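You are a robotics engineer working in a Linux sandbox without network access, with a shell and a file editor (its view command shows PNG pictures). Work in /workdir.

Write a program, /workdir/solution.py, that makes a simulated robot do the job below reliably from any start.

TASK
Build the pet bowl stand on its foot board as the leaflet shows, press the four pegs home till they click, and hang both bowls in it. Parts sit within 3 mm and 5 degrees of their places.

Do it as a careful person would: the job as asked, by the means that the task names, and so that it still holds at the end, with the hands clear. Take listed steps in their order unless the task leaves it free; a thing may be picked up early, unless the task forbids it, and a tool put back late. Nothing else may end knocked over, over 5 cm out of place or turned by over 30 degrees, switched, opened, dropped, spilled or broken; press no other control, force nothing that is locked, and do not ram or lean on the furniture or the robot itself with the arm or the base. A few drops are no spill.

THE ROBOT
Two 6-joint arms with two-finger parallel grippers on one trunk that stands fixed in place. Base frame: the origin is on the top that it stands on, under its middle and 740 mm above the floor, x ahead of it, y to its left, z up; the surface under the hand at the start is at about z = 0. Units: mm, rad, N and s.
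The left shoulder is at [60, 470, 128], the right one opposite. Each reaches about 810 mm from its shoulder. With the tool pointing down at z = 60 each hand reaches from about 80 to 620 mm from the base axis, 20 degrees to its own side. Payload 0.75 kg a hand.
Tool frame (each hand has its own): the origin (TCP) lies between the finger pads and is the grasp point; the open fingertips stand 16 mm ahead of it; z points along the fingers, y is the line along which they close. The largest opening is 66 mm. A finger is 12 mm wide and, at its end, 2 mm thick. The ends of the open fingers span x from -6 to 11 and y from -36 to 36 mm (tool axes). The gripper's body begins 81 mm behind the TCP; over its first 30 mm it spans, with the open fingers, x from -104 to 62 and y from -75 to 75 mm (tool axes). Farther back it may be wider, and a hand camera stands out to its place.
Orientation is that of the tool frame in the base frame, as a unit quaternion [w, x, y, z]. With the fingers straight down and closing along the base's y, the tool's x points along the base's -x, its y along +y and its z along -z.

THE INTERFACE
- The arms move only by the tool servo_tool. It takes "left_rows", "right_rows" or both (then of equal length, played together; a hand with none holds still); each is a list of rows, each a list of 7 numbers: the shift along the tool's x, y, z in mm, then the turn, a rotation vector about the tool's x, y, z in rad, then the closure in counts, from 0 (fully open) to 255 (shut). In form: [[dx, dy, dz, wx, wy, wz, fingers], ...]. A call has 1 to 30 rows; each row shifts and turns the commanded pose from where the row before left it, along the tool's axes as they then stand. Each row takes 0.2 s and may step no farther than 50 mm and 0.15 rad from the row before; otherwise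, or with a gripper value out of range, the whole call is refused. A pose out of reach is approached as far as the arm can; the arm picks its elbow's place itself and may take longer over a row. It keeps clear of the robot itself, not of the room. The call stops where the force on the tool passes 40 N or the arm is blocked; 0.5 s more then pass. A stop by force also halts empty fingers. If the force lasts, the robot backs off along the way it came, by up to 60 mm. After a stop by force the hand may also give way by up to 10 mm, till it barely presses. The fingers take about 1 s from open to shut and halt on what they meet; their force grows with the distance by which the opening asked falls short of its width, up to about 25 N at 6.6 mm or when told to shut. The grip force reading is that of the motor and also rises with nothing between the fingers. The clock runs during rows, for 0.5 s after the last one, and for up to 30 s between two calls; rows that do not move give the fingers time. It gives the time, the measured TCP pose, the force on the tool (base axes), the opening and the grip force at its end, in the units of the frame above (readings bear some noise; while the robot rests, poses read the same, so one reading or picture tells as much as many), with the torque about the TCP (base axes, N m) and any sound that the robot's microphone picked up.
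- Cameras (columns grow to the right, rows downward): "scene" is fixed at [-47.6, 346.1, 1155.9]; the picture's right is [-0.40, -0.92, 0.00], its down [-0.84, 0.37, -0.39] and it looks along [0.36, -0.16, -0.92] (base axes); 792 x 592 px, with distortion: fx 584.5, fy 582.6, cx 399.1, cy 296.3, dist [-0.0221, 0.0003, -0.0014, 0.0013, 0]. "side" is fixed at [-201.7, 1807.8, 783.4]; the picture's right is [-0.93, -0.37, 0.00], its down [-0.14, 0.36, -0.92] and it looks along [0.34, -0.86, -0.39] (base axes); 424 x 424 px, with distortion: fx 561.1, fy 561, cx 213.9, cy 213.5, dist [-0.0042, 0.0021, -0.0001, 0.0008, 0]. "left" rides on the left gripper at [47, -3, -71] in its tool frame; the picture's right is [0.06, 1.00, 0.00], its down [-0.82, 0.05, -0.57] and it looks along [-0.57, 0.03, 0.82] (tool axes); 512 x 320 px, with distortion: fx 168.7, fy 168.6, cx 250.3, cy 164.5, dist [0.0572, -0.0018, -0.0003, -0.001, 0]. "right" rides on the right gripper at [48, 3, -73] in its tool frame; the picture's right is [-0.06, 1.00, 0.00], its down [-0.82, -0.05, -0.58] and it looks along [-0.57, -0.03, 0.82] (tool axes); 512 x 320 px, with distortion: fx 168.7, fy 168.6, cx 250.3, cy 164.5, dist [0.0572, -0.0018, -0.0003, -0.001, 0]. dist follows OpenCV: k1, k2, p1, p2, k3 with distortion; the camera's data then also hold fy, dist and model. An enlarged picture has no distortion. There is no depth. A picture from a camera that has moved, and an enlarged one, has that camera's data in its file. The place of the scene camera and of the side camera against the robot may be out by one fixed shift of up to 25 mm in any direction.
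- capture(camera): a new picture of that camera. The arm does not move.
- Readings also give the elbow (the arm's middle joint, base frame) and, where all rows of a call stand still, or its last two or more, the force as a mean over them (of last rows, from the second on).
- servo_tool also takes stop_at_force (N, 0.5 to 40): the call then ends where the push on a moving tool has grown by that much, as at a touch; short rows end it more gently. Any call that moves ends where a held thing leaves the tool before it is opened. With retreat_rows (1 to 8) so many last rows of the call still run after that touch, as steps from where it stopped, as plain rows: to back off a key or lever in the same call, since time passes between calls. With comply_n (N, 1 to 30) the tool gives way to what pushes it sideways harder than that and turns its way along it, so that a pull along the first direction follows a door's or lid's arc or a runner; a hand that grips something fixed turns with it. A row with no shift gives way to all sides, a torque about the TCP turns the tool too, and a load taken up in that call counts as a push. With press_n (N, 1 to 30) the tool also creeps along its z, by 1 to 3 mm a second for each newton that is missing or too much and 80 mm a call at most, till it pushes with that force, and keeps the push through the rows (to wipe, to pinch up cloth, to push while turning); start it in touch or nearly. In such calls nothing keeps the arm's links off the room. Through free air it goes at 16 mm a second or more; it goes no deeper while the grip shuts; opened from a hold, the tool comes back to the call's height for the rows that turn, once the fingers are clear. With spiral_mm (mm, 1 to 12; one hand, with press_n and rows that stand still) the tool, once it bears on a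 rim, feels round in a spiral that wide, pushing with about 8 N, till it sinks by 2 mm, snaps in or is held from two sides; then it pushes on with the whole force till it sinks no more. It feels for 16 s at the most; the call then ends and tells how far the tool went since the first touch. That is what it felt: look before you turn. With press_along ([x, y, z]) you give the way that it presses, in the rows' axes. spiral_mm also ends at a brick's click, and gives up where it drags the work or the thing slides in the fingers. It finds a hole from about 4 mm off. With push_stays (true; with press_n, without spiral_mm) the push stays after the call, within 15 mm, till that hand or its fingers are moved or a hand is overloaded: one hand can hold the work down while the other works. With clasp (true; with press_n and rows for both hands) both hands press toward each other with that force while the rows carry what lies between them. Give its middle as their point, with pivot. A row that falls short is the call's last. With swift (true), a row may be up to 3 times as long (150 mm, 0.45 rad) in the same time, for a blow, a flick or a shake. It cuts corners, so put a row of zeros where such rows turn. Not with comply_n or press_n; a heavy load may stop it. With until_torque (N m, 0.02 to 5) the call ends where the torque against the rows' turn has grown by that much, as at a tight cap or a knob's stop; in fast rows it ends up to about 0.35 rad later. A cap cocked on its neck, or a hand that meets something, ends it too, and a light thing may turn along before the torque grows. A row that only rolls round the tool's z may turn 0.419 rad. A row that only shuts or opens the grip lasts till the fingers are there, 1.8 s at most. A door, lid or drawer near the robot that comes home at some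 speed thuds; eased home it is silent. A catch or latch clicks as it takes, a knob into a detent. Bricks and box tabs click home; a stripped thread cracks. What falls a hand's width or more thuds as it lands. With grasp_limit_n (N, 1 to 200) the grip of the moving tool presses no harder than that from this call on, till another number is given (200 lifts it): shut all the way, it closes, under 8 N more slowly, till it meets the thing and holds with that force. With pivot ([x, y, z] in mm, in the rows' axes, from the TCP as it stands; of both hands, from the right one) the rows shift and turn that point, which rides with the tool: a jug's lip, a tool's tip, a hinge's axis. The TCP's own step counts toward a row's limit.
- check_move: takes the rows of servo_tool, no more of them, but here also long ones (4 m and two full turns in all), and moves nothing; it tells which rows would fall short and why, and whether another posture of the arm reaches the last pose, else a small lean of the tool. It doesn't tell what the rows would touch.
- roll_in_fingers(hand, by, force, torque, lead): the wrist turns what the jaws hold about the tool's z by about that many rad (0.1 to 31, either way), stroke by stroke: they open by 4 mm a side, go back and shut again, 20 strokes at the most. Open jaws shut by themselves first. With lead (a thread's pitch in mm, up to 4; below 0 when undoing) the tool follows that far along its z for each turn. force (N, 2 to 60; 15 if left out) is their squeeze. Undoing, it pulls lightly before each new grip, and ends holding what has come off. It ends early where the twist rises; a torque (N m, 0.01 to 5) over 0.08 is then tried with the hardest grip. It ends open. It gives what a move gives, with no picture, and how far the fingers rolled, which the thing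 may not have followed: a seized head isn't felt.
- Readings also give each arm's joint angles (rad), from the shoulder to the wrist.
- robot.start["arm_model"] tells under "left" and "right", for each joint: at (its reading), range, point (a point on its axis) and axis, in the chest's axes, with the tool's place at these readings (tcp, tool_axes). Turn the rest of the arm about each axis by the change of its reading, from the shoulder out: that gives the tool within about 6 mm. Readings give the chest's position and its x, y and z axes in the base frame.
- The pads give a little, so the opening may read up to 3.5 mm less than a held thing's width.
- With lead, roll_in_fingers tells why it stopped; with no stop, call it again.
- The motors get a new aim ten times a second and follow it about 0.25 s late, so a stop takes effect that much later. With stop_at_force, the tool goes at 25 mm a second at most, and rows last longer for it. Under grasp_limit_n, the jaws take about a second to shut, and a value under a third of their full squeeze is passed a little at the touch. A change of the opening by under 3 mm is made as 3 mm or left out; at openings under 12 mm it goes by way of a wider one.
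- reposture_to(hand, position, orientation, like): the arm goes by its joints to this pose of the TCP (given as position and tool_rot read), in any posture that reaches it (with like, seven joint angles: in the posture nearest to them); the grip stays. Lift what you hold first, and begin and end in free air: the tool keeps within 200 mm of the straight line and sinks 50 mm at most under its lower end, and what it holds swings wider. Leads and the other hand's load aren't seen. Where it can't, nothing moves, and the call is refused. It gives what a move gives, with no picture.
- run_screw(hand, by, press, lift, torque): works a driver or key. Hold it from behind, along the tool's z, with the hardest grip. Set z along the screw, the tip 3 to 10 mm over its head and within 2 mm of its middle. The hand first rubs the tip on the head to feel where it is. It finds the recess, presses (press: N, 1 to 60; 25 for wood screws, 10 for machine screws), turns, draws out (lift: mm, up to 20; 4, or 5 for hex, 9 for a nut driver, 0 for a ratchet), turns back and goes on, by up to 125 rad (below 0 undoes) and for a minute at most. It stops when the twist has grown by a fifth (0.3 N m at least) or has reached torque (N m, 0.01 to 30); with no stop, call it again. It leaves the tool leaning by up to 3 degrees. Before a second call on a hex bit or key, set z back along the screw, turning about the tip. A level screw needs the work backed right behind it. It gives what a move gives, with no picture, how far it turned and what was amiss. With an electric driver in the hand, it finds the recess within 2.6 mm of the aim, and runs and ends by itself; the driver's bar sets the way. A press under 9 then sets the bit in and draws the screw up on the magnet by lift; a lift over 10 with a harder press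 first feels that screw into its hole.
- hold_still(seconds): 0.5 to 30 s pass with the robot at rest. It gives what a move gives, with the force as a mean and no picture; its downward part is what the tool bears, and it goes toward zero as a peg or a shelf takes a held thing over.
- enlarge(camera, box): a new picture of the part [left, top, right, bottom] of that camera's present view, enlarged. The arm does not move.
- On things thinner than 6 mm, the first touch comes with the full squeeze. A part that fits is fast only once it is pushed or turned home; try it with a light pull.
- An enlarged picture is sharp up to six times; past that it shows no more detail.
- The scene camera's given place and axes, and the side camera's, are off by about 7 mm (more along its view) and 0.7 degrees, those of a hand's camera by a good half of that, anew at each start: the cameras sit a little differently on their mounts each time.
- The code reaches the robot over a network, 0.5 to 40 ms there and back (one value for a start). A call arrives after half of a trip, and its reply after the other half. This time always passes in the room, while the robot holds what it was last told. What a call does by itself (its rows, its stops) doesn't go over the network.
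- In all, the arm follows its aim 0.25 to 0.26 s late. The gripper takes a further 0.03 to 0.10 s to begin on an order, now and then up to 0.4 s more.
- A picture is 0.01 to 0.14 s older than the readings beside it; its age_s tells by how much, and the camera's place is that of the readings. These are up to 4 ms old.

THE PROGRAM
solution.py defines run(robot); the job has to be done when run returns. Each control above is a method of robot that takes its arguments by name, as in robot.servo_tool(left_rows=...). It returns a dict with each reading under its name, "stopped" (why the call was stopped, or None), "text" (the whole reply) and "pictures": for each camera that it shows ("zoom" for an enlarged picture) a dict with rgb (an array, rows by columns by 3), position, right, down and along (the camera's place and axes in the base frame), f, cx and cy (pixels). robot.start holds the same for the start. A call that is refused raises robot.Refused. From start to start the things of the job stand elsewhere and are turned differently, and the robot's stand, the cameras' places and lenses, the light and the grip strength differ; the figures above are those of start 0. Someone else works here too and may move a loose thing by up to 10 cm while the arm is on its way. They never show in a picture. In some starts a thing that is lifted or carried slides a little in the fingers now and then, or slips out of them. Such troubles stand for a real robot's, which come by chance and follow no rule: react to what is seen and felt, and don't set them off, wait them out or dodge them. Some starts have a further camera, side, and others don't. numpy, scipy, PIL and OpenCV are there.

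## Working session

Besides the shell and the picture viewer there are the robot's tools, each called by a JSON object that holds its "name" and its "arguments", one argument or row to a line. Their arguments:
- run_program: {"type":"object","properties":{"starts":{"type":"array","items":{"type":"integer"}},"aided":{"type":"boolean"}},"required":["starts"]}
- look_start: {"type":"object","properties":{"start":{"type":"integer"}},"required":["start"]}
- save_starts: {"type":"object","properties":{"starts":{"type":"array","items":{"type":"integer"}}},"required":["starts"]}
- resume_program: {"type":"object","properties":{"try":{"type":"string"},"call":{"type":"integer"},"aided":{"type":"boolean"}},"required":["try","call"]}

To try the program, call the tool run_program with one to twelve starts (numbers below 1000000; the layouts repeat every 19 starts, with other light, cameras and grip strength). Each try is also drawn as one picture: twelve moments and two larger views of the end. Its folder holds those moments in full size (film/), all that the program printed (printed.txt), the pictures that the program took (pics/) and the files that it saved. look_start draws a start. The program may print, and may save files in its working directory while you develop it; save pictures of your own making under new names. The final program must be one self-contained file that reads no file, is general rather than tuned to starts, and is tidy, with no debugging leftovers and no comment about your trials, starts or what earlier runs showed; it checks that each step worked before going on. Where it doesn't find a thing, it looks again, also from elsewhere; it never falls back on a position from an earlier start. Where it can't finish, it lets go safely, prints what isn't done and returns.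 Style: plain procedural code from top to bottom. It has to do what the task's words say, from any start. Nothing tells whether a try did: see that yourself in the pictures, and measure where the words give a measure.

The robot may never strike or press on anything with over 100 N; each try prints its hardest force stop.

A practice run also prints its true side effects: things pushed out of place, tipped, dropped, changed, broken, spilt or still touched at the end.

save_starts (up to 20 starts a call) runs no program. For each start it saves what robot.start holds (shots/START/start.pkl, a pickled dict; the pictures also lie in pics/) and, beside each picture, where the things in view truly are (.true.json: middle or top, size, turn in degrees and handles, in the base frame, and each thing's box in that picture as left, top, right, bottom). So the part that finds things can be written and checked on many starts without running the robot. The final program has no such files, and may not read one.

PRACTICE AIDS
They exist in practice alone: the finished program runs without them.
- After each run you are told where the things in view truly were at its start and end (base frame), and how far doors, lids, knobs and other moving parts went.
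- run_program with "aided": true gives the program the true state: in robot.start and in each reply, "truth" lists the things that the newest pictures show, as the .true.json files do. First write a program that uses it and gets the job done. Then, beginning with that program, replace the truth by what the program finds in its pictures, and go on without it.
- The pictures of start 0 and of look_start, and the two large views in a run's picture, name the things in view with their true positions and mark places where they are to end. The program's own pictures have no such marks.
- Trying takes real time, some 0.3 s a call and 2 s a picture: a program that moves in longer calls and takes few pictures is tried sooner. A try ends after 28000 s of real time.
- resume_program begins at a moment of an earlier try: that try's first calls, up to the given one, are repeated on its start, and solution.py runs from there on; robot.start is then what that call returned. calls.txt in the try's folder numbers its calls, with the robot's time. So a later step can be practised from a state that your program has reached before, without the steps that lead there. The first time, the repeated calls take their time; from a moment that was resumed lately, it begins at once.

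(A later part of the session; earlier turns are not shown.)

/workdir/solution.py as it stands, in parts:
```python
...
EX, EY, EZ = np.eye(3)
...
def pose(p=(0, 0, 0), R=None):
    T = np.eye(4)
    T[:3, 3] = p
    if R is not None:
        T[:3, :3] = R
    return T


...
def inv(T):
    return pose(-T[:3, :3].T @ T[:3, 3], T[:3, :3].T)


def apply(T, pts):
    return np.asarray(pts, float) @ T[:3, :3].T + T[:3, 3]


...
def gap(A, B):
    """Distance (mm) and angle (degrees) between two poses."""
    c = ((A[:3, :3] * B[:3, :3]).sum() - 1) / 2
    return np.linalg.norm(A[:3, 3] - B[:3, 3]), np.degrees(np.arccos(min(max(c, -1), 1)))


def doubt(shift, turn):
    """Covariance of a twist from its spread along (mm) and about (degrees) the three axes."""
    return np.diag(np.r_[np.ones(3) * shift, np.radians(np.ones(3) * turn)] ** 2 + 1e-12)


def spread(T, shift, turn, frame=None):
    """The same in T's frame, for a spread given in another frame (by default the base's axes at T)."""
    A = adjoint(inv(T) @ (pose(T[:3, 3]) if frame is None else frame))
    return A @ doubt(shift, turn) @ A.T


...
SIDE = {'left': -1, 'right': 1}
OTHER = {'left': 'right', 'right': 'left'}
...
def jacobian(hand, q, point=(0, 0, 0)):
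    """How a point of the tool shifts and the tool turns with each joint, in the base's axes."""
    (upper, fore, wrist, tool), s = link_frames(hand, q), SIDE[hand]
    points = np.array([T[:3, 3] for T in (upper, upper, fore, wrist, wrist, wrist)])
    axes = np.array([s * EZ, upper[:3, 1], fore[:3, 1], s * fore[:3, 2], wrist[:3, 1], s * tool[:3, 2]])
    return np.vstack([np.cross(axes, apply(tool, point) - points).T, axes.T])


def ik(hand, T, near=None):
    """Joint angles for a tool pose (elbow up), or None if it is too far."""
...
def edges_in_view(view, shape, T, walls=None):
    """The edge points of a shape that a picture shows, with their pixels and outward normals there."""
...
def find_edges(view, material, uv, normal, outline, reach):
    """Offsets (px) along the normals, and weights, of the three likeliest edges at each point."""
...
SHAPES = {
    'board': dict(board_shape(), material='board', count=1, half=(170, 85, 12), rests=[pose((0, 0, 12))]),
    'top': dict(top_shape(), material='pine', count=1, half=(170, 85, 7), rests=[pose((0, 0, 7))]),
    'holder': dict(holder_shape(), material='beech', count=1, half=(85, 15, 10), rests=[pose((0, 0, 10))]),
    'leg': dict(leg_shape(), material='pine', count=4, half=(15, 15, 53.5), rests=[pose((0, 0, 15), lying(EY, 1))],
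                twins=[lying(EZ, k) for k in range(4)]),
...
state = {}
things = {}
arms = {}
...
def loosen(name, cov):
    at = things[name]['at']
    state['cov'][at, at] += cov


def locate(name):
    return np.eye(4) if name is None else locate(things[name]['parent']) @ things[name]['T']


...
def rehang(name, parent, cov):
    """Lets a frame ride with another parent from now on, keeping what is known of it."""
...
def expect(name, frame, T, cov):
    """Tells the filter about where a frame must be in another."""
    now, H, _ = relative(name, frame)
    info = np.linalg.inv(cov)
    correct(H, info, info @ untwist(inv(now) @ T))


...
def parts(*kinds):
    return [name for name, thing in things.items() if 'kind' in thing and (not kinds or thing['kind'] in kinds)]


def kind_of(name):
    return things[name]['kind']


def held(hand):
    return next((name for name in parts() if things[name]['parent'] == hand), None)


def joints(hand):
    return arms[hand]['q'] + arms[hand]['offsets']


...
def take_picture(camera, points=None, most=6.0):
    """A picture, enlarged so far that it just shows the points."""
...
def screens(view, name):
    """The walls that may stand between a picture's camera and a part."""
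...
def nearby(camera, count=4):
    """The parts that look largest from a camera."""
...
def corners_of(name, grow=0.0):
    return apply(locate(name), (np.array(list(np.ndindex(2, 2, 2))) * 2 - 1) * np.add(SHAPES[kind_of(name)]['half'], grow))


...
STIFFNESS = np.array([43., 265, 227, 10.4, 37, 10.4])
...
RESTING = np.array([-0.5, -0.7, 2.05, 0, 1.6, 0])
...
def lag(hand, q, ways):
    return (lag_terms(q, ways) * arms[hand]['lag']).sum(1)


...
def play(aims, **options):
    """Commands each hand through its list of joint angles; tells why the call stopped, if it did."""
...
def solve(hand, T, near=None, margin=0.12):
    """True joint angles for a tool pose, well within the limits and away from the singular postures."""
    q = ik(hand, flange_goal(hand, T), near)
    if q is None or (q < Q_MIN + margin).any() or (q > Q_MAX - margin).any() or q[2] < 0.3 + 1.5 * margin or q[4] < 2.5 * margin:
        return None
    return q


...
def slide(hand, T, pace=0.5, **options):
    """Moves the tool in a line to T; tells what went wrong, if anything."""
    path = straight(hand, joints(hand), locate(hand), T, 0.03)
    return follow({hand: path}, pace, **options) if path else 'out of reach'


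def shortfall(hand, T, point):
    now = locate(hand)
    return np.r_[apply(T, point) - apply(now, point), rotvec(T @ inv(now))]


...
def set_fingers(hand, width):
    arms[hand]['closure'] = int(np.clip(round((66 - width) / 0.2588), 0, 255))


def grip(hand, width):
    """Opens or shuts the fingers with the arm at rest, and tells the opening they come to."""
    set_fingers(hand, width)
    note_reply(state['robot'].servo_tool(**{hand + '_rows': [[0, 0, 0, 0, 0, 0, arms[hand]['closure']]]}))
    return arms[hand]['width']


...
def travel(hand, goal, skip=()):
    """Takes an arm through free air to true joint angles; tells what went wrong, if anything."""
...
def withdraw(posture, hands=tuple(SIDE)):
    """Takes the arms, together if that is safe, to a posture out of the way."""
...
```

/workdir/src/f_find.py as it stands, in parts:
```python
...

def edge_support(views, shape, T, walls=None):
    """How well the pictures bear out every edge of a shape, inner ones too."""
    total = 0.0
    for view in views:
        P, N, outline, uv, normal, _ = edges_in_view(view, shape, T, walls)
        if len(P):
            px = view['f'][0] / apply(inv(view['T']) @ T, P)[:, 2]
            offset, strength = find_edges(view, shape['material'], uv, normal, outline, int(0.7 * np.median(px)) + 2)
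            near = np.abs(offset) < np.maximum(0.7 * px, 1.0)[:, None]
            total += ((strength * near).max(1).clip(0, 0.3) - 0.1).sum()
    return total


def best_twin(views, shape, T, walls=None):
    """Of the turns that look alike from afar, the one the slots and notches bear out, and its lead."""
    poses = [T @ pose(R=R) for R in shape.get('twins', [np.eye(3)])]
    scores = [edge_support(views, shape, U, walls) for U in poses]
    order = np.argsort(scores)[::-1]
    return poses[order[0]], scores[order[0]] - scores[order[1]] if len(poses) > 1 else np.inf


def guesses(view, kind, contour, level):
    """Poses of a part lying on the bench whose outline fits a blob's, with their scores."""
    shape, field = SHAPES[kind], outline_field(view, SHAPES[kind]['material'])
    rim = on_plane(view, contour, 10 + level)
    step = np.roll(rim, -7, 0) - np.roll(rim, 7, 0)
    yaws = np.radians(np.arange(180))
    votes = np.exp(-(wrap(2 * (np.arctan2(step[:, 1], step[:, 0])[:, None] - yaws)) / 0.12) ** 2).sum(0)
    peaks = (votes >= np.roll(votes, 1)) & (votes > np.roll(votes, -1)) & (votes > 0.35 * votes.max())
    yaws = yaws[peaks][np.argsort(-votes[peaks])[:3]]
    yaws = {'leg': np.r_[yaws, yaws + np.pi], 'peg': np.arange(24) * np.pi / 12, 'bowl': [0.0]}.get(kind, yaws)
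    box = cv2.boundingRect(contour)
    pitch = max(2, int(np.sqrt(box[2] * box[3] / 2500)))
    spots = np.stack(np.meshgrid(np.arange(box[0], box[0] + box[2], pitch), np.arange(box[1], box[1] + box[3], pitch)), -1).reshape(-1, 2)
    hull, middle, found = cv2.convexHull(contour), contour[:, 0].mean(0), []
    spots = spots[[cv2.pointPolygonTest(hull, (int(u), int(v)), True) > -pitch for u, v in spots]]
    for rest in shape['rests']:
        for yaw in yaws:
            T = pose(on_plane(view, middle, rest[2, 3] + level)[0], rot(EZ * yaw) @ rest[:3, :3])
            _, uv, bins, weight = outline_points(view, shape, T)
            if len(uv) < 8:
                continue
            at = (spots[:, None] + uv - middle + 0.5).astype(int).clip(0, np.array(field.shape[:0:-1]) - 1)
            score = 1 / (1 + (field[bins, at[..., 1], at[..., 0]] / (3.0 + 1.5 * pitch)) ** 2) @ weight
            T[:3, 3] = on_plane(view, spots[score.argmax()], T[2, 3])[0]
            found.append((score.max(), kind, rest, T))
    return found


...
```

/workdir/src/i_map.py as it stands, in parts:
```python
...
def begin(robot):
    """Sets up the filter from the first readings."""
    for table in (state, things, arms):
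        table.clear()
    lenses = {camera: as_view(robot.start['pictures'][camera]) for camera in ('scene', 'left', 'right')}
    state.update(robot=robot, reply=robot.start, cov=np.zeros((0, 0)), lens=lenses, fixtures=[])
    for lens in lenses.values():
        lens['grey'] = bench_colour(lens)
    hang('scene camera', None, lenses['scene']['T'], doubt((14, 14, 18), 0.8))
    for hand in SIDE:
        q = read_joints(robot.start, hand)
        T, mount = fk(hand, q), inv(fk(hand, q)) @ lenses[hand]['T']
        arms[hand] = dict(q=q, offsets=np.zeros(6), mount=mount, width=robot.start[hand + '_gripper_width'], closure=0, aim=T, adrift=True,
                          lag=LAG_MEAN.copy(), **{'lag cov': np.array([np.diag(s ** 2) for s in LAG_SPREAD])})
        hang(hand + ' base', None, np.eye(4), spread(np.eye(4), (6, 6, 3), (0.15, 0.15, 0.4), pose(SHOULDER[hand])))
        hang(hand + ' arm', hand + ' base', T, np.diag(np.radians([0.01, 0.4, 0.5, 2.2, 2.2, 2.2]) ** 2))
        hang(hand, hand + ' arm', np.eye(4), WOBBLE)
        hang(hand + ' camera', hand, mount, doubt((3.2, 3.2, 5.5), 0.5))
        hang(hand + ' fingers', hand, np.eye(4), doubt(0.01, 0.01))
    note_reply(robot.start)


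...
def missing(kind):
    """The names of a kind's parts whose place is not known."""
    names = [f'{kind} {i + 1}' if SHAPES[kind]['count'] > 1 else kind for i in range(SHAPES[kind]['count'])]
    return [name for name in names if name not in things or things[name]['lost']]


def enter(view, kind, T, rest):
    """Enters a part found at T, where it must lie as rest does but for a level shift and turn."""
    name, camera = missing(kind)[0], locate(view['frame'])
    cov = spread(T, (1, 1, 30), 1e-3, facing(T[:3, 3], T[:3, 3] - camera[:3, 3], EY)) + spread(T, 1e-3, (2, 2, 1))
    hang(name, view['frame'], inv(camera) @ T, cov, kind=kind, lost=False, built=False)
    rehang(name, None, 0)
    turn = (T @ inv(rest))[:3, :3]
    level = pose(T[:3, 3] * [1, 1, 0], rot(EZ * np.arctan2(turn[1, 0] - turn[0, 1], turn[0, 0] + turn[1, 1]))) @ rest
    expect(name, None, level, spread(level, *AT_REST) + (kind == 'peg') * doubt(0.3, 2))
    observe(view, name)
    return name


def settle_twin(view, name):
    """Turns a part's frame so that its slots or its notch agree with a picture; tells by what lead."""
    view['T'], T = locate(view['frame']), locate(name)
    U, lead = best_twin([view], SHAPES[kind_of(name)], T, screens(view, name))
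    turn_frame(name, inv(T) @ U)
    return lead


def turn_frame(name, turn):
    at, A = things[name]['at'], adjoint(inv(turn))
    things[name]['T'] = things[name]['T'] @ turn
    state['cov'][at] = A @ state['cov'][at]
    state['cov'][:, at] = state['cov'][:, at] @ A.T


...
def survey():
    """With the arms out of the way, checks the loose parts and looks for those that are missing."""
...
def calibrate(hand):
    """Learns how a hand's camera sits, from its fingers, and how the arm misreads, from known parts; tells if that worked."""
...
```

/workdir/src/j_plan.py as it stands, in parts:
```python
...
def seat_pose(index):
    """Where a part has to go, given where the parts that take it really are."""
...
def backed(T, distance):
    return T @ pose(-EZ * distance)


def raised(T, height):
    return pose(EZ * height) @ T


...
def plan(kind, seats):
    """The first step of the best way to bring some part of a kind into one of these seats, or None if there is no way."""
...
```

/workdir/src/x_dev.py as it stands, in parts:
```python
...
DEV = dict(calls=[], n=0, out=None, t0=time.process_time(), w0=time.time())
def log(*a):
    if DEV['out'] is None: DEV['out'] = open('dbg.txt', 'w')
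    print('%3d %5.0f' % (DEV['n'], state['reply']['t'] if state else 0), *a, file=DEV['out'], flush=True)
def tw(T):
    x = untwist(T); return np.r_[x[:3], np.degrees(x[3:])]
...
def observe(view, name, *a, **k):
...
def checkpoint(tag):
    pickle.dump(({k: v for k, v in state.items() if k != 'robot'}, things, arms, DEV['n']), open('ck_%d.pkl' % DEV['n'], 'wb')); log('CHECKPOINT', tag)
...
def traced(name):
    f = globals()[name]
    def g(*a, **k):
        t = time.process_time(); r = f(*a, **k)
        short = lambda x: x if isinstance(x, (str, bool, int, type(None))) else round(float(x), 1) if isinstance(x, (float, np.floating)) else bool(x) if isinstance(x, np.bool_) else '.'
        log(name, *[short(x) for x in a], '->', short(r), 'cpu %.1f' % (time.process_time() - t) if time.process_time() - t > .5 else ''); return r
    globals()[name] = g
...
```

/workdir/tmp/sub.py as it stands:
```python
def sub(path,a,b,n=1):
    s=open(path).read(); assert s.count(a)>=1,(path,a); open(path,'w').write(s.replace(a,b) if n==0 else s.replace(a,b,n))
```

```bash
cd /workdir && cat > src/k_skill.py <<'EOF'


# ---------------------------------------------------------------- taking hold, passing on and letting go

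def recheck(view, name, slack):
    """Observes a part; if it is not where it was thought to be, searches for it within a slack."""
    seen = observe(view, name)
    if seen is False:
        before = state['cov'].copy()
        loosen(name, slack)
        seen = observe(view, name, least=0.7)
        if not seen:
            state['cov'] = before
    return seen


def in_grip(name, shift, turn):
    """A spread given along and about the axes of the tool that holds a part."""
    return spread(things[name]['T'], shift, turn, pose(PINCH))


def sight(camera, name, slack):
    """Takes a close picture of a part, to correct where it and the things around it are."""
    view = take_picture(camera, corners_of(name, 20), 4)
    seen = recheck(view, name, slack)
    if seen and camera in SIDE:
        for other in nearby(camera, 3):
            if other != name:
                observe(view, other, least=0.7)
    return seen, view


def close_in(hand, name, grasp, opening):
    """Brings the open fingers round a part, looking on the way; tells what went wrong, if anything."""
    set_fingers(hand, opening)
    goal = solve(hand, backed(locate(name) @ grasp['T'], STANDOFF), None, 0.05)
    trouble = 'out of reach' if goal is None else travel(hand, goal)
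    for distance in (22, 0):
        if trouble:
            return trouble
        seen, view = sight(hand, name, spread(locate(name), (12, 12, 2), (2, 2, 8)))
        if seen is None:
            seen, view = sight('scene', name, spread(locate(name), (12, 12, 1), (1, 1, 8)))
        if seen is False:
            return 'not there'
        if seen and distance and 'twins' in SHAPES[kind_of(name)] and settle_twin(view, name):
            return 'turned otherwise'
        trouble = slide(hand, backed(locate(name) @ grasp['T'], distance + 2), 0.4 if distance else 0.15)
    if not trouble:
        sight(hand, name, doubt(3, 3))
        settle(hand, locate(name) @ grasp['T'], PINCH, (1.5, 1.2, 2.5, 2.5))
    return trouble


def take(hand, name, grasp):
    """Shuts the fingers on a part and lets it ride with the hand; tells if they met it."""
    if abs(grip(hand, 0) - grasp['width'] + 1.5) > 4.5:
        return False
    rehang(name, hand, 0)
    loosen(name, in_grip(name, (1, 4, 1), (4, 2, 4)))
    expect(name, hand, inv(grasp['T']), spread(inv(grasp['T']), (50, 0.4, 50), (1.2, 50, 1.2), pose(PINCH)))
    things[name]['width'] = arms[hand]['width']
    return True


def back_off(hand, distance=STANDOFF):
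    """Draws the open hand back along its fingers."""
    for way in (distance, distance / 2):
        trouble = slide(hand, backed(locate(hand), way), 0.3)
        if trouble != 'out of reach':
            return trouble
    return slide(hand, raised(locate(hand), 30), 0.3)


def still_held(hand):
    """Tells if the fingers still hold their part, and marks it lost if not."""
    name = held(hand)
    if arms[hand]['width'] > min(things[name]['width'] - 4, 0.5 * things[name]['width']):
        return True
    rehang(name, None, 0)
    things[name]['lost'] = True
    return False


def see_load(hand):
    """Looks at how a part sits in the fingers, in which it may have slid."""
    name = held(hand)
    loosen(name, in_grip(name, (1.5, 0.1, 1.5), (0.3, 2, 0.3)))
    return sight(hand, name, in_grip(name, (7, 0.3, 7), (1, 12, 1)))[0]


def pick(step):
    hand, name = step['hand'], step['name']
    withdraw(RESTING, [OTHER[hand]])
    trouble = close_in(hand, name, step['grasp'], step['opening'])
    if trouble == 'not there':
        things[name]['lost'] = True
    if not trouble and not take(hand, name, step['grasp']):
        grip(hand, step['opening'])
        back_off(hand)
        loosen(name, spread(locate(name), (5, 5, 0.5), (0.5, 0.5, 8)))
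        trouble = 'missed'
    if trouble:
        return trouble
    trouble = slide(hand, raised(locate(hand), 50), 0.3)
    if not still_held(hand):
        return 'slipped out'
    see_load(hand)
    return trouble


def pass_on(step):
    giver, taker, name = step['hand'], OTHER[step['hand']], held(step['hand'])
    trouble = travel(giver, solve(giver, step['at'] @ inv(things[name]['T']), None, 0.03))
    if not still_held(giver):
        return 'slipped out'
    see_load(giver)
    opening = min(66, step['grasp']['width'] + 24)
    trouble = trouble or close_in(taker, name, step['grasp'], opening)
    if not trouble and not take(taker, name, step['grasp']):
        grip(taker, opening)
        trouble = 'missed'
    if trouble:
        if gap(locate(taker), locate(name) @ step['grasp']['T'])[0] < 40:
            back_off(taker)
        return trouble
    grip(giver, min(66, arms[giver]['width'] + 24))
    back_off(giver)
    withdraw(RESTING, [giver])
    if not still_held(taker):
        return 'slipped out'
    see_load(taker)
    return None


def let_go(hand, opening, parent):
    """Takes the push off a part, opens the fingers and backs off."""
    name, q = held(hand), arms[hand]['q']
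    play({hand: [q + lag(hand, q, np.zeros(6))] * 2})
    rehang(name, parent, 0)
    grip(hand, opening)
    back_off(hand)
    return name


def put_down(step):
    hand, name = step['hand'], held(step['hand'])
    withdraw(RESTING, [OTHER[hand]])
    tool_at = lambda height: raised(step['at'], height) @ inv(things[name]['T'])
    trouble = travel(hand, solve(hand, tool_at(45), None, 0.03))
    if not still_held(hand):
        return 'slipped out'
    see_load(hand)
    trouble = trouble or slide(hand, tool_at(4), 0.2)
    if trouble:
        return trouble
    settle(hand, tool_at(3), PINCH, (6, 1.5, 2, 10), 3)
    dip(hand, PINCH, locate(name)[2, 3] - step['at'][2, 3] + 1)
    let_go(hand, step['opening'], None)
    loosen(name, spread(locate(name), (2, 2, 2), (3, 3, 4)))
    rest = pose(locate(name)[:3, 3] * [1, 1, 0] + step['at'][2, 3] * EZ, step['at'][:3, :3])
    expect(name, None, rest, spread(rest, (1e3, 1e3, 0.3), (0.5, 0.5, 1e3)))
    if sight(hand, name, spread(rest, (10, 10, 1), (1, 1, 15)))[0] is False:
        things[name]['lost'] = True
    return None


# ---------------------------------------------------------------- fitting a part into its seat

def dip(hand, point, distance):
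    """Lowers a point of the tool by the shoulder alone, so that the other joints stay stuck where they are."""
    q = arms[hand]['q']
    start = ik(hand, arms[hand]['aim'], q)
    aim = start.copy()
    aim[1] = max(start[1] + 0.002, q[1] - distance / jacobian(hand, joints(hand), point)[2, 1] + lag(hand, q, np.ones(6))[1])
    return play({hand: [start + share * (aim - start) for share in (0.5, 0.8, 1, 1)]})


def bear_down(hand, T, point, force, rows=4):
    """Commands the tool to T and so much farther that, held up there, it pushes straight down with this force."""
    q, start = solve(hand, T, joints(hand), 0.0), ik(hand, arms[hand]['aim'], arms[hand]['q'])
    if q is None:
        return 'out of reach'
    J = jacobian(hand, q, point)
    ways = np.sign(np.linalg.solve(J, [0, 0, -1, 0, 0, 0]) * [0, 1, 1, 0, 1, 0])
    aim = q - arms[hand]['offsets'] + lag(hand, q, ways) - force * J[2] / STIFFNESS / 1000
    return play({hand: [start + (aim - start) * min(1.0, (k + 1) / rows) for k in range(rows + 1)]})


def mates_of(index):
    return list(dict.fromkeys(state['seated'][m] for m, _ in SEATS[index]['mates']))


def see_fit(hand, name, index, cameras):
    """Looks at a part and its seat together."""
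    mouth = [apply(locate('board'), p) + EZ * (SEATS[index]['depth'] - SHAPES[kind_of(name)]['half'][2]) for _, p in SEATS[index]['mates']]
    points = np.vstack([corners_of(name, 5)] + [np.array(mouth) + 25 * way * e for way in (1, -1) for e in (EX, EY)])
    for camera, most in cameras:
        view = take_picture(camera, points, most)
        for other in dict.fromkeys(['board'] + mates_of(index) + [name] + nearby(camera, 3) * (most == 1)):
            observe(view, other, least=0.65)


def proud(name, index):
    """How far the highest part of a part's underside is above its seat."""
    x, y, z = SHAPES[kind_of(name)]['half']
    foot = np.array([(i * x, j * y, -z) for i in (-1, 1) for j in (-1, 1)]) * [x > 20, y > 20, 1]
    return (apply(locate(name), foot) - apply(seat_pose(index), foot))[:, 2].max()


def insert(hand, name, index):
    """From above its seat, lines a part up and lowers it in; tells what went wrong, if anything."""
    kind, depth = kind_of(name), SEATS[index]['depth']
    tool_at = lambda height: raised(seat_pose(index), height) @ inv(things[name]['T'])
    length = SHAPES[kind]['half'][0]
    within = (0.5, 1.3, min(2.0, np.degrees(1.3 / length)), min(2.0, np.degrees(0.6 / length)))
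    for attempt in range(5):
        foot = apply(things[name]['T'], -EZ * SHAPES[kind]['half'][2])
        trouble = slide(hand, tool_at(depth + 6), 0.2)
        if trouble:
            return trouble
        for cameras in ([(hand, 1), ('scene', 6)], [(hand, 4)]):
            see_fit(hand, name, index, cameras)
            swing = jacobian(hand, joints(hand), foot)[:3, 1]
            settle(hand, pose(swing / swing[2] * 4.5) @ tool_at(depth), foot, within, 8)
        lowest = max(depth - 5, LET_GO_ABOVE.get(kind, 0) - 1)
        for _ in range(3):
            if proud(name, index) > lowest + 2:
                dip(hand, foot, proud(name, index) - lowest + 1.5 * _)
        if proud(name, index) < lowest + 2.5:
            break
        see_fit(hand, name, index, [(hand, 4), ('scene', 6)])
        if proud(name, index) < lowest + 2.5:
            break
    else:
        slide(hand, tool_at(depth + 30), 0.3)
        return 'does not go in'
    end = LET_GO_ABOVE.get(kind, 0)
    for force in (3,) if end else (5, 12, 20):
        bear_down(hand, tool_at(end), foot, force, 3 + int(max(0, proud(name, index) - end) / 3))
        if proud(name, index) < end + 1:
            break
    return None


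def place(step):
    hand, index, name = step['hand'], step['seat'], held(step['hand'])
    turn_frame(name, step['turn'])
    withdraw(RESTING, [OTHER[hand]])
    trouble = travel(hand, solve(hand, raised(seat_pose(index), SEATS[index]['depth'] + 30) @ inv(things[name]['T']), None, 0.03))
    if not still_held(hand):
        return 'slipped out'
    if trouble:
        return trouble
    see_load(hand)
    see_fit(hand, name, index, [(hand, 1), ('scene', 6)])
    trouble = insert(hand, name, index)
    if trouble:
        return trouble
    let_go(hand, step['opening'], 'board')
    loosen(name, spread(locate(name), (1, 1, 1 + LET_GO_ABOVE.get(kind_of(name), 0)), 1.5))
    see_fit(hand, name, index, [(hand, 4), ('scene', 6)])
    state['seated'][index] = name
    return None
EOF
python3 - <<'EOF'
import os; os.chdir('/workdir')
exec(open('tmp/sub.py').read())
sub('src/f_find.py',open('src/f_find.py').read().split('def best_twin')[1].split('def guesses')[0].join(['def best_twin','']),'')
sub('src/i_map.py','''    """Turns a part's frame so that its slots or its notch agree with a picture; tells by what lead."""
    view['T'], T = locate(view['frame']), locate(name)
    U, lead = best_twin([view], SHAPES[kind_of(name)], T, screens(view, name))
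    turn_frame(name, inv(T) @ U)
    return lead
''','''    """Turns a part's frame so that its slots or its notch agree with the pictures so far; tells if it had to."""
    view['T'], shape, walls = locate(view['frame']), SHAPES[kind_of(name)], screens(view, name)
    scores = np.array([edge_support(view, shape, locate(name) @ pose(R=R), walls) for R in shape['twins']])
    scores[0] += things[name]['lead']
    turn_frame(name, pose(R=shape['twins'][scores.argmax()]))
    things[name]['lead'] = np.diff(np.sort(scores))[-1]
    return scores.argmax() > 0
''')
sub('src/i_map.py',"kind=kind, lost=False, built=False)","kind=kind, lost=False, lead=0.0)")
sub('src/i_map.py',"lens=lenses, fixtures=[])","lens=lenses, fixtures=[], seated={0: 'board'}, mishaps={})")
sub('src/f_find.py',open('src/f_find.py').read().split('def edge_support')[1].split('def guesses')[0],'''(view, shape, T, walls):
    """How well a picture bears out every edge of a shape, inner ones too."""
    P, N, outline, uv, normal, _ = edges_in_view(view, shape, T, walls)
    if not len(P):
        return 0.0
    px = view['f'][0] / apply(inv(view['T']) @ T, P)[:, 2]
    offset, strength = find_edges(view, shape['material'], uv, normal, outline, int(0.7 * np.median(px)) + 2)
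    return ((strength * (np.abs(offset) < np.maximum(0.7 * px, 1.0)[:, None])).max(1).clip(0, 0.3) - 0.1).sum()


''')
EOF
cat > tmp/e.py <<'EOF'
for n in ('survey','calibrate','travel','settle_twin','close_in','take','slide','insert','pick','pass_on','put_down','place','grip'): traced(n)
_settle,_dip,_bear=settle,dip,bear_down
def settle(hand,T,point,within,*a):
    n=DEV['n']; m0=shortfall(hand,T,point); r=_settle(hand,T,point,within,*a); m=shortfall(hand,T,point)
    log('  settle',r,DEV['n']-n,np.r_[m0[:3],np.degrees(m0[3:])],'->',np.r_[m[:3],np.degrees(m[3:])]); return r
def where(hand):
    n=held(hand); i=DEV.get('seat')
    return '' if n is None or i is None else (tw(inv(seat_pose(i))@locate(n)),'F',state['reply'][hand+'_contact_force'])
def dip(hand,point,d):
    r=_dip(hand,point,d); log('  dip %.1f'%d,r,*where(hand)); return r
def bear_down(hand,T,point,f,*a):
    r=_bear(hand,T,point,f,*a); log('  bear',f,r,*where(hand)); return r
def do(kind,count=9):
    for _ in range(count):
        seats=[i for i,s in enumerate(SEATS) if s['kind']==kind and i not in state['seated']]
        if not seats: return
        step=plan(kind,seats)
        if step is None: log('NO PLAN'); return
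        log('STEP',{k:v for k,v in step.items() if k in ('do','hand','name','seat','cost','chain','opening')}); DEV['seat']=step.get('seat')
        r={'pick':pick,'pass':pass_on,'put down':put_down,'place':place}[step['do']](step)
        if step['do']=='place' and not r: log('SEATED',tw(inv(seat_pose(step['seat']))@locate(state['seated'][step['seat']])))
        if r: print(kind,step['do'],r); state['mishaps'][step['blame']]=state['mishaps'].get(step['blame'],0)+.5
        if any(things[n]['lost'] for n in parts()): survey()
        checkpoint(step['do'])
EOF
cp tmp/e.py tmp/dev.py
cat > tmp/m.py <<'EOF'
def main(robot):
    begin(robot); survey(); print([n for k in SHAPES for n in missing(k)])
    for h in SIDE: print(calibrate(h))
    checkpoint('cal')
    do('leg',6)
EOF
cat > build.sh <<'EOF'
#!/bin/sh
# ./build.sh            final program
# ./build.sh tmp/m.py   dev program with main(robot) in that file (tmp/dev.py holds the tracing)
cd /workdir
if [ -n "$1" ]; then cat src/[a-w]_*.py src/x_dev.py tmp/dev.py "$1" > solution.py; else cat src/[a-w]_*.py > solution.py; fi
python3 -m py_compile solution.py && rm -rf __pycache__
EOF
./build.sh tmp/m.py
```

```text
(no output)
```

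{"name": "run_program", "arguments": {
  "starts": [9,0],
  "aided": true
}}

```text
start 9: the program ran to its end; ended at 217 s after 204 calls; force stops 0; side effects: none; picture: runs/013_start9/film.png
truly, at the start (base frame, mm): foot board middle [169.0, 216.0, 12.0], turned 15.0 degrees; stand leg middle [177.0, -307.0, 15.0], turned -151.0 degrees; stand leg middle [263.0, -301.0, 15.0], turned -170.0 degrees; stand leg middle [312.0, -254.0, 15.0], turned -170.0 degrees; stand leg middle [369.0, -286.0, 15.0], turned -178.0 degrees; long rail middle [407.0, 188.0, 14.0], turned -89.0 degrees; end rail middle [402.0, 565.0, 14.0], turned -175.0 degrees; long rail middle [448.0, 189.0, 14.0], turned -89.0 degrees; end rail middle [382.0, 646.0, 14.0], turned 146.0 degrees; narrow cross rail middle [515.0, -256.0, 10.0], turned 162.0 degrees; two-hole stand top middle [350.0, 448.0, 7.0], turned -1.0 degrees; steel pet bowl middle [171.0, -85.0, 20.0], turned -111.0 degrees; steel pet bowl middle [410.0, -116.0, 20.0], turned -89.0 degrees; dark peg middle [500.0, 253.0, 25.0], turned -93.0 degrees; dark peg middle [498.0, 209.0, 25.0], turned -93.0 degrees; dark peg middle [380.0, -7.0, 7.0], turned 144.0 degrees
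truly, at the end (base frame, mm): foot board middle [169.0, 216.0, 12.0], turned 15.0 degrees; stand leg middle [218.0, -267.0, 15.0], turned -151.0 degrees; stand leg middle [265.0, -302.0, 15.0], turned -170.0 degrees; stand leg middle [312.0, -254.0, 15.0], turned -170.0 degrees; stand leg middle [292.0, 316.0, 61.0], turned -166.0 degrees; long rail middle [407.0, 188.0, 14.0], turned -89.0 degrees; end rail middle [402.0, 565.0, 14.0], turned -175.0 degrees; long rail middle [448.0, 189.0, 14.0], turned -89.0 degrees; end rail middle [382.0, 646.0, 14.0], turned 146.0 degrees; narrow cross rail middle [515.0, -256.0, 10.0], turned 162.0 degrees; two-hole stand top middle [350.0, 448.0, 7.0], turned -1.0 degrees; steel pet bowl middle [171.0, -85.0, 20.0], turned -111.0 degrees; steel pet bowl middle [410.0, -116.0, 20.0], turned -89.0 degrees; dark peg middle [500.0, 253.0, 25.0], turned -93.0 degrees; dark peg middle [498.0, 209.0, 25.0], turned -93.0 degrees; dark peg middle [380.0, -7.0, 7.0], turned 144.0 degrees
[]
True
True
leg pass slipped out
leg place does not go in
cpu 16 wall 184

start 0: the program ran to its end; ended at 296 s after 341 calls; force stops 0; side effects: stand leg3 is still touched; picture: runs/013_start0/film.png
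truly, at the start (base frame, mm): foot board middle [242.0, 259.0, 12.0], turned 8.0 degrees; stand leg middle [148.0, -167.0, 15.0], turned -148.0 degrees; stand leg middle [264.0, -237.0, 15.0], turned 175.0 degrees; stand leg middle [366.0, -225.0, 15.0], turned 175.0 degrees; stand leg middle [451.0, -144.0, 15.0], turned -173.0 degrees; long rail middle [468.0, 215.0, 14.0], turned -88.0 degrees; end rail middle [192.0, 694.0, 14.0], turned -135.0 degrees; long rail middle [505.0, 205.0, 14.0], turned -90.0 degrees; end rail middle [616.0, 666.0, 14.0], turned -11.0 degrees; narrow cross rail middle [574.0, -297.0, 10.0], turned -122.0 degrees; two-hole stand top middle [334.0, 531.0, 7.0], turned 4.0 degrees; steel pet bowl middle [285.0, -64.0, 20.0], turned 17.0 degrees; steel pet bowl middle [557.0, -112.0, 20.0], turned -99.0 degrees; dark peg middle [626.0, 483.0, 7.0], turned 62.0 degrees; dark peg middle [351.0, 69.0, 7.0], turned 24.0 degrees; dark peg middle [489.0, 5.0, 7.0], turned -50.0 degrees
truly, at the end (base frame, mm): foot board middle [242.0, 259.0, 12.0], turned 8.0 degrees; stand leg middle [148.0, -167.0, 15.0], turned -148.0 degrees; stand leg middle [264.0, -237.0, 15.0], turned 175.0 degrees; stand leg middle [366.0, -225.0, 15.0], turned 175.0 degrees; stand leg middle [109.0, 174.0, 109.0], turned 7.0 degrees; long rail middle [468.0, 215.0, 14.0], turned -88.0 degrees; end rail middle [192.0, 694.0, 14.0], turned -135.0 degrees; long rail middle [505.0, 205.0, 14.0], turned -90.0 degrees; end rail middle [616.0, 666.0, 14.0], turned -11.0 degrees; narrow cross rail middle [574.0, -297.0, 10.0], turned -122.0 degrees; two-hole stand top middle [334.0, 531.0, 7.0], turned 4.0 degrees; steel pet bowl middle [285.0, -64.0, 20.0], turned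 17.0 degrees; steel pet bowl middle [557.0, -112.0, 20.0], turned -99.0 degrees; dark peg middle [626.0, 483.0, 7.0], turned 62.0 degrees; dark peg middle [351.0, 69.0, 7.0], turned 24.0 degrees; dark peg middle [489.0, 5.0, 7.0], turned -50.0 degrees
[]
True
True
leg place does not go in
leg place does not go in
leg place does not go in
leg place does not go in
cpu 22 wall 280
```

```bash
cd /workdir && grep -n "CHECKPOINT cal" runs/013_start9/dbg.txt; grep -E "fingers|False" runs/013_start9/dbg.txt | head -12 | cut -c1-150; sed -n '/CHECKPOINT cal/,$p' runs/013_start9/dbg.txt | grep -v "part " | sed 's/ prior.*//; s/  */ /g' | cut -c1-150 | head -150
```

```text
90: 51    64 CHECKPOINT cal
 20    24    obs left  left fingers True 0.98 [-2.1 -4.  -3.4  0.3  0.   0.1] prior [4.2 3.3 4.9 0.5 0.5 0.5]
 22    26    obs left  left fingers True 0.93 [-0.9  0.   1.9 -0.1  0.4  0.2] prior [0.4 0.2 0.9 0.2 0.4 0.4]
 27    31    obs left  left fingers True 0.98 [ 0.2  0.  -0.6  0.   0.1  0.1] prior [0.2 0.1 0.4 0.2 0.3 0.3]
 29    32    obs left  left fingers True 0.96 [-0.2  0.   0.3  0.   0.  -0. ] prior [0.2 0.1 0.4 0.2 0.3 0.3]
 30    33    obs left  top False 0.65 [-0.8  0.4 -0.2  0.1  0.  -0.2] prior [0.7 0.5 1.1 0.2 0.2 0.2]
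 38    50    obs right right fingers True 0.91 [ 1.   4.7 -1.4 -0.4  0.2 -0.2] prior [4.2 3.3 4.9 0.5 0.5 0.5]
 40    51    obs right right fingers True 0.98 [ 0.4 -0.  -0.8 -0.1 -0.2 -0.2] prior [0.4 0.2 1.  0.2 0.4 0.4]
 45    56    obs right right fingers True 0.98 [ 0.3 -0.2 -0.8 -0.  -0.1  0. ] prior [0.2 0.1 0.4 0.2 0.3 0.3]
 47    57    obs right right fingers True 0.98 [ 0.1 -0.1 -0.3 -0.  -0.1  0. ] prior [0.2 0.1 0.4 0.2 0.2 0.3]
 50    61    obs right bowl 2 False 0.64 [-0.2 -0.2 -1.8 -0.4  0.3 -0. ] prior [0.4 0.3 0.5 0.2 0.2 1. ]
 53    67 settle_twin . leg 4 -> False 
 75   100    obs right leg 3 False 0.49 [ 0.  -0.5 -0.6  0.2  0.1 -0.2] prior [0.4 0.2 0.2 0.1 0.2 0.2]
 51 64 CHECKPOINT cal
 51 64 STEP {'do': 'pick', 'hand': 'right', 'name': 'leg 4', 'opening': 58, 'cost': np.float64(1.0467535421041771), 'chain': [('right', 58), ('left', 
 52 67 travel right . -> None 
 53 67 obs right leg 4 True 0.94 [ 2.3 0.4 0. -0.1 -0.1 0.1]
 53 67 obs right leg 3 True 0.92 [-0.7 -0.4 -0.9 -0.1 0. -0.5]
 53 67 settle_twin . leg 4 -> False 
 54 69 slide right . 0.4 -> None 
 55 69 obs right leg 4 True 0.96 [0.4 0.8 0.3 0. 0. 0. ]
 55 69 obs right leg 3 True 0.99 [-0.1 -0.1 -0.4 -0. 0.1 -0.4]
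 56 71 slide right . 0.1 -> None 
 57 71 obs right leg 4 True 1.00 [-0.4 0.4 0.1 0. 0.1 0. ]
 57 71 obs right leg 3 True 0.91 [-0.2 0. -0. 0. -0.1 -0.3]
 58 72 settle True 1 [ 1.6 -0.6 -1.7 0.2 -0.3 0.1] -> [ 1. -0. 0.1 0.6 -0.6 0.2]
 58 72 close_in right leg 4 . 58 -> None 
 59 73 grip right 0 -> 28.9 
 59 73 take right leg 4 . -> True 
 60 74 slide right . 0.3 -> None 
 61 74 obs right leg 4 True 0.93 [-0.4 0.1 -0.4 -1. 0.8 -0.4]
 61 74 obs right leg 3 True 0.90 [ 0.5 -0.5 -0.5 -0.1 0.1 -0.3]
 61 74 obs right leg 1 True 0.94 [ 0.4 -0.6 0.1 -0.2 -0.1 -0.1]
 61 74 pick . -> None cpu 0.5
 61 74 CHECKPOINT pick
 61 74 STEP {'do': 'pass', 'hand': 'right', 'cost': np.float64(1.0200361584334063), 'chain': [('right', 68), ('left', 34)]}
 62 74 REPLY servo_tool ['stopped in row 6 (right hand): the held thing left the tool; the commanded pose is now the measured one']
 62 77 travel right . -> stopped in row 6 (right hand): the held thing left the tool; the commanded pose is now the measured one 
 62 77 pass_on . -> slipped out 
 63 81 travel left . -> None 
 65 88 travel right . -> None 
 71 88 obs scene board True 1.00 [-0.1 -0.2 -0.9 -0.1 -0.2 0.1]
 71 88 obs scene holder True 0.78 [ 0.1 0.1 0.1 0. -0. -0. ]
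 71 88 obs scene cross rail True 0.98 [-0.1 0. -0. 0.2 -0. -0. ]
 71 88 obs scene end rail 1 True 1.00 [ 0. 0.1 0.1 -0. 0. -0. ]
 71 88 obs scene long rail 1 True 0.98 [ 0.2 0.1 0.1 -0.3 -0. -0. ]
 71 88 obs scene long rail 2 True 0.96 [ 0.1 0.1 0.1 -0.2 -0. 0. ]
 71 88 obs scene end rail 2 True 0.99 [ 0. 0.1 -0. -0.3 -0. -0. ]
 71 88 obs scene leg 1 True 0.99 [-0.2 0. -0.1 0. 0.1 0.1]
 71 88 obs scene top True 0.95 [-0.2 -0.1 -0.2 -0.1 0. 0.1]
 71 88 obs scene leg 2 True 0.92 [ 0. 0.1 0. 0.1 -0. 0.1]
 71 88 obs scene leg 3 True 0.93 [ 0.5 1.5 -1. -0.2 0. -0. ]
 71 88 obs scene bowl 1 True 1.00 [-0. 0.1 -0. 0. 0. 0. ]
 71 88 obs scene bowl 2 True 1.00 [-0.1 0.1 0. -0. 0. 0. ]
 71 88 obs scene peg 1 True 0.96 [ 0.2 0. -0. 0. -1. -0. ]
 71 88 obs scene peg 2 True 0.95 [ 0.3 0. -0. -0.1 -0.9 -0. ]
 71 88 obs scene peg 3 True 0.85 [ 0. 0. -0. 0.1 -0.1 0. ]
 71 88 obs scene peg 4 True 0.81 [ 0.1 -0.1 0.1 0.2 -0.6 0. ]
 71 88 obs scene leg 4 True 0.80 [ 0. 0. 0. 0. -0. -0.]
 72 88 obs scene leg 4 True 0.90 [ 0. -0.1 0.3 0. -0.1 0.1]
 72 88 settle_twin . leg 4 -> True 
 72 88 survey -> None cpu 1.5
 72 88 CHECKPOINT pass
 72 88 STEP {'do': 'pick', 'hand': 'right', 'name': 'leg 2', 'opening': 48, 'cost': np.float64(1.4133533616419212), 'chain': [('right', 63), ('left', 
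 73 94 travel left . -> None 
 74 100 travel right . -> None 
 75 100 obs right leg 2 True 0.83 [ 3.1 1.9 -1.2 -0.1 -1. -0.3]
 75 100 obs right leg 1 True 0.79 [-0.3 -0.1 -0.1 -0. 0.2 0.2]
 75 100 obs right leg 3 False 0.49 [ 0. -0.5 -0.6 0.2 0.1 -0.2]
 75 100 settle_twin . leg 2 -> False 
 76 101 slide right . 0.4 -> None 
 77 101 obs right leg 2 True 0.89 [-0.3 0.2 -0.2 -0.1 -0.1 0. ]
 77 101 obs right leg 1 True 0.80 [-0.1 -0.1 -0. -0.1 0.2 -0.1]
 77 101 obs right leg 3 False 0.47 [-0.4 0.1 -0.5 0. -0. -0.1]
 78 103 slide right . 0.1 -> None 
 79 103 obs right leg 2 True 0.90 [-0. 0. 0.2 -0.1 -0. 0. ]
 79 103 obs right leg 1 True 0.77 [-0. 0.1 0.2 -0.1 0.1 0. ]
 79 103 obs right leg 3 False 0.64 [ 0.1 -0.1 -0.1 0. -0. 0. ]
 80 104 settle True 1 [ 2. -0.5 -2.2 0.1 -0.2 0.5] -> [ 1.2 0.4 -0. 0.2 -0.4 0.8]
 80 104 close_in right leg 2 . 48 -> None 
 81 106 grip right 0 -> 28.9 
 81 106 take right leg 2 . -> True 
 82 107 slide right . 0.3 -> None 
 83 107 obs right leg 2 True 0.90 [-0.9 -0.1 -1. 0.6 0.7 -0.4]
 83 107 obs right leg 1 True 0.91 [ 0. 0.3 -0.2 -0.3 0.1 0. ]
 83 107 obs right leg 3 False 0.42 [ 0.2 -0.3 -0.8 0.1 -0.1 -0.1]
 83 107 pick . -> None cpu 0.7
 83 107 CHECKPOINT pick
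 83 107 STEP {'do': 'pass', 'hand': 'right', 'cost': np.float64(1.158417335499642), 'chain': [('right', 68), ('left', 41)]}
 84 111 travel right . -> None 
 85 111 obs right leg 2 True 0.92 [-1.9 0.4 0. -0.8 -4.8 -0.2]
 85 111 obs right board True 0.85 [1.1 0.9 1.2 0.4 0.1 0.1]
 85 111 obs right long rail 1 True 0.94 [ 0.8 0.9 1.2 -0.1 -0.1 -0.1]
 86 114 travel left . -> None 
 87 114 obs left leg 2 True 0.95 [ 0.5 -3.3 -3.7 -0.6 0.1 0.7]
 87 114 obs left long rail 1 True 1.00 [ 0.5 -1.3 0.2 -0.6 -0.1 -0.1]
 87 114 obs left long rail 2 True 0.89 [ 0.2 0.1 0.1 0.1 -0. -0.1]
 87 114 settle_twin . leg 2 -> False 
 88 116 slide left . 0.4 -> None 
 89 116 obs left leg 2 True 1.00 [-0.4 0. -0.8 0.1 -0.1 -0. ]
 89 116 obs left board False 0.04 [-0.1 -0.3 -0.2 -0. 0. -0. ]
 89 116 obs left long rail 1 True 1.00 [-0.1 -0.6 0.4 -0.4 -0.1 0.1]
 89 116 obs left long rail 2 True 0.89 [-0. 0. 0. 0.1 -0. 0. ]
 90 118 slide left . 0.1 -> None 
 91 118 obs left leg 2 True 0.94 [-0.2 -0.3 -0.6 0.1 -0.2 -0. ]
 91 118 obs left board False 0.67 [ 0.4 0. -0.2 0.1 0. -0.2]
 91 118 obs left long rail 1 True 1.00 [-0. 0.1 0.5 -0.4 -0. 0.1]
 92 119 settle True 1 [ 0.8 -2. -2.6 -0.1 0.2 0.2] -> [ 1.2 0.2 0.1 -0.1 0.1 0.4]
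 92 119 close_in left leg 2 . 54 -> None 
 93 120 grip left 0 -> 28.9 
 93 120 take left leg 2 . -> True 
 94 121 grip right 52.9 -> 52.8 
 95 123 slide right . 0.3 -> None 
 96 128 travel right . -> None 
 97 128 obs left leg 2 True 0.99 [-0.6 -0.3 0.5 -0.2 -0.3 0.5]
 97 128 obs left board True 0.87 [ 0.6 0.1 -0.2 0. -0. -0. ]
 97 128 obs left long rail 1 True 1.00 [ 0.1 -0.1 0.1 -0.2 0. -0.2]
 97 128 pass_on . -> None cpu 0.9
 97 128 CHECKPOINT pass
 97 128 STEP {'do': 'place', 'hand': 'left', 'seat': 3, 'opening': 56.9, 'cost': np.float64(0.00015639034229738302), 'chain': [('left', 68)]}
 98 134 travel left . -> None 
 99 134 obs left leg 2 True 0.97 [-1.9 -0.1 -1.7 -0. 2.2 -0.4]
 99 134 obs left board True 0.93 [-0. 1. -0.3 0.1 -0. -0.1]
 99 134 obs left long rail 1 True 1.00 [ 0.9 0.1 -1.8 0.3 -0.3 0.1]
 99 134 obs left long rail 2 True 0.94 [ 0.5 0.3 -0.7 0.3 -0.4 0.1]
100 134 obs left board True 0.97 [ 0.1 0.1 -0.1 0. 0. -0. ]
100 134 obs left leg 2 True 0.97 [-0.1 -0. -0.1 -0. 0. -0.1]
100 134 obs left long rail 1 True 1.00 [ 0.2 -0. -0.1 0.1 -0. 0. ]
100 134 obs left long rail 2 True 0.96 [ 0.3 0.2 -0.4 0.3 -0.2 0. ]
101 134 obs scene board True 0.96 [-0.4 0.2 -0.1 -0. -0. 0. ]
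102 136 slide left . 0.2 -> None 
103 136 obs left board True 0.96 [-0.2 0.2 0.1 0. 0. 0. ]
103 136 obs left leg 2 True 0.93 [ 0. -0. 0.1 -0. 0.1 -0. ]
103 136 obs left long rail 1 True 1.00 [ 0.2 0.2 -0.7 0.2 -0. 0. ]
103 136 obs left long rail 2 True 0.95 [ 0.2 0.3 -0.2 0.2 -0.2 0. ]
104 136 obs scene board True 0.96 [-0.3 0.2 -0. -0. -0. 0. ]
105 137 settle True 1 [-0.8 2.1 -2.1 0.3 0.2 0.3] -> [-0. -0.5 0.5 -0. 0.1 0.1]
106 137 obs left board True 0.94 [ 0.3 -0.4 0.1 -0. 0. 0.1]
106 137 obs left leg 2 True 0.98 [-0.3 -0.1 -0.4 -0. 0.3 -0. ]
107 138 settle True 1 [-0.6 0.8 0.6 0.1 0. 0.1] -> [ 0.1 0.1 0.7 0.2 0.1 -0. ]
108 139 dip 8.8 None [-0.6 0.1 16.9 0.2 -0.3 -0.1] F [-1.2, 2.1, 9.5]
109 141 dip 6.6 None [-0.7 0.1 16.7 0.2 -0.3 -0.1] F [-3.2, 4.1, 9.0]
110 142 dip 7.9 None [-0.7 0.1 16.7 0.2 -0.3 -0.1] F [-3.1, 4.6, 10.6]
111 142 obs left board True 0.96 [-0. -0. 0. 0. 0. 0.]
111 142 obs left leg 2 True 0.98 [-0.2 -0.1 -0.2 -0. 0.2 -0. ]
112 142 obs scene board True 0.94 [-0.2 0.1 -0. -0. -0. 0. ]
113 143 slide left . 0.2 -> None 
114 143 obs left board True 0.95 [ 0.1 0.1 0. 0. 0. -0. ]
114 143 obs left leg 2 True 0.97 [ 0.1 0. 0.1 0. -0.1 0. ]
114 143 obs left long rail 1 True 1.00 [ 0.2 0.3 -0.4 0.1 0.1 -0. ]
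114 143 obs left long rail 2 True 0.95 [ 0.1 0.5 -0.1 0.3 -0.2 -0. ]
115 143 obs scene board True 0.95 [-0.2 0.1 -0. -0. -0. 0. ]
123 151 settle False 8 [ 1.8 -2.9 2.3 -0.9 -0.6 -0.4] -> [-0.3 0.7 1. -0.5 0.2 -1.5]
124 151 obs left board True 0.97 [ 0.1 -0.3 -0.2 0. 0. 0. ]
124 151 obs left leg 2 True 0.98 [-0.1 -0. -0.2 -0. 0.1 -0.1]
131 158 settle True 7 [-0.9 1.8 0.7 -0.4 0.1 -1.6] -> [-0.5 -0.2 1.1 -0.4 0.3 0.3]
132 159 dip 8.4 None [-1.5 -1. 17. -0.3 -0.6 -0.3] F [-5.3, 5.2, 4.7]
133 160 dip 6.7 None [-1.6 -1.1 17. -0.3 -0.5 -0.3] F [-2.9, 3.3, 7.0]
134 162 dip 8.2 None [-1.8 -1.1 16.9 -0.3 -0.5 -0.3] F [-6.1, 7.4, 7.8]
135 162 obs left board True 0.96 [-0.2 0.6 -0.1 0.1 0. 0. ]
135 162 obs left leg 2 True 0.98 [-0.1 -0. -0.1 0. 0.1 -0. ]
136 162 obs scene board True 0.96 [-0.2 0.1 -0. -0. -0. 0. ]
137 163 slide left . 0.2 -> None 
```

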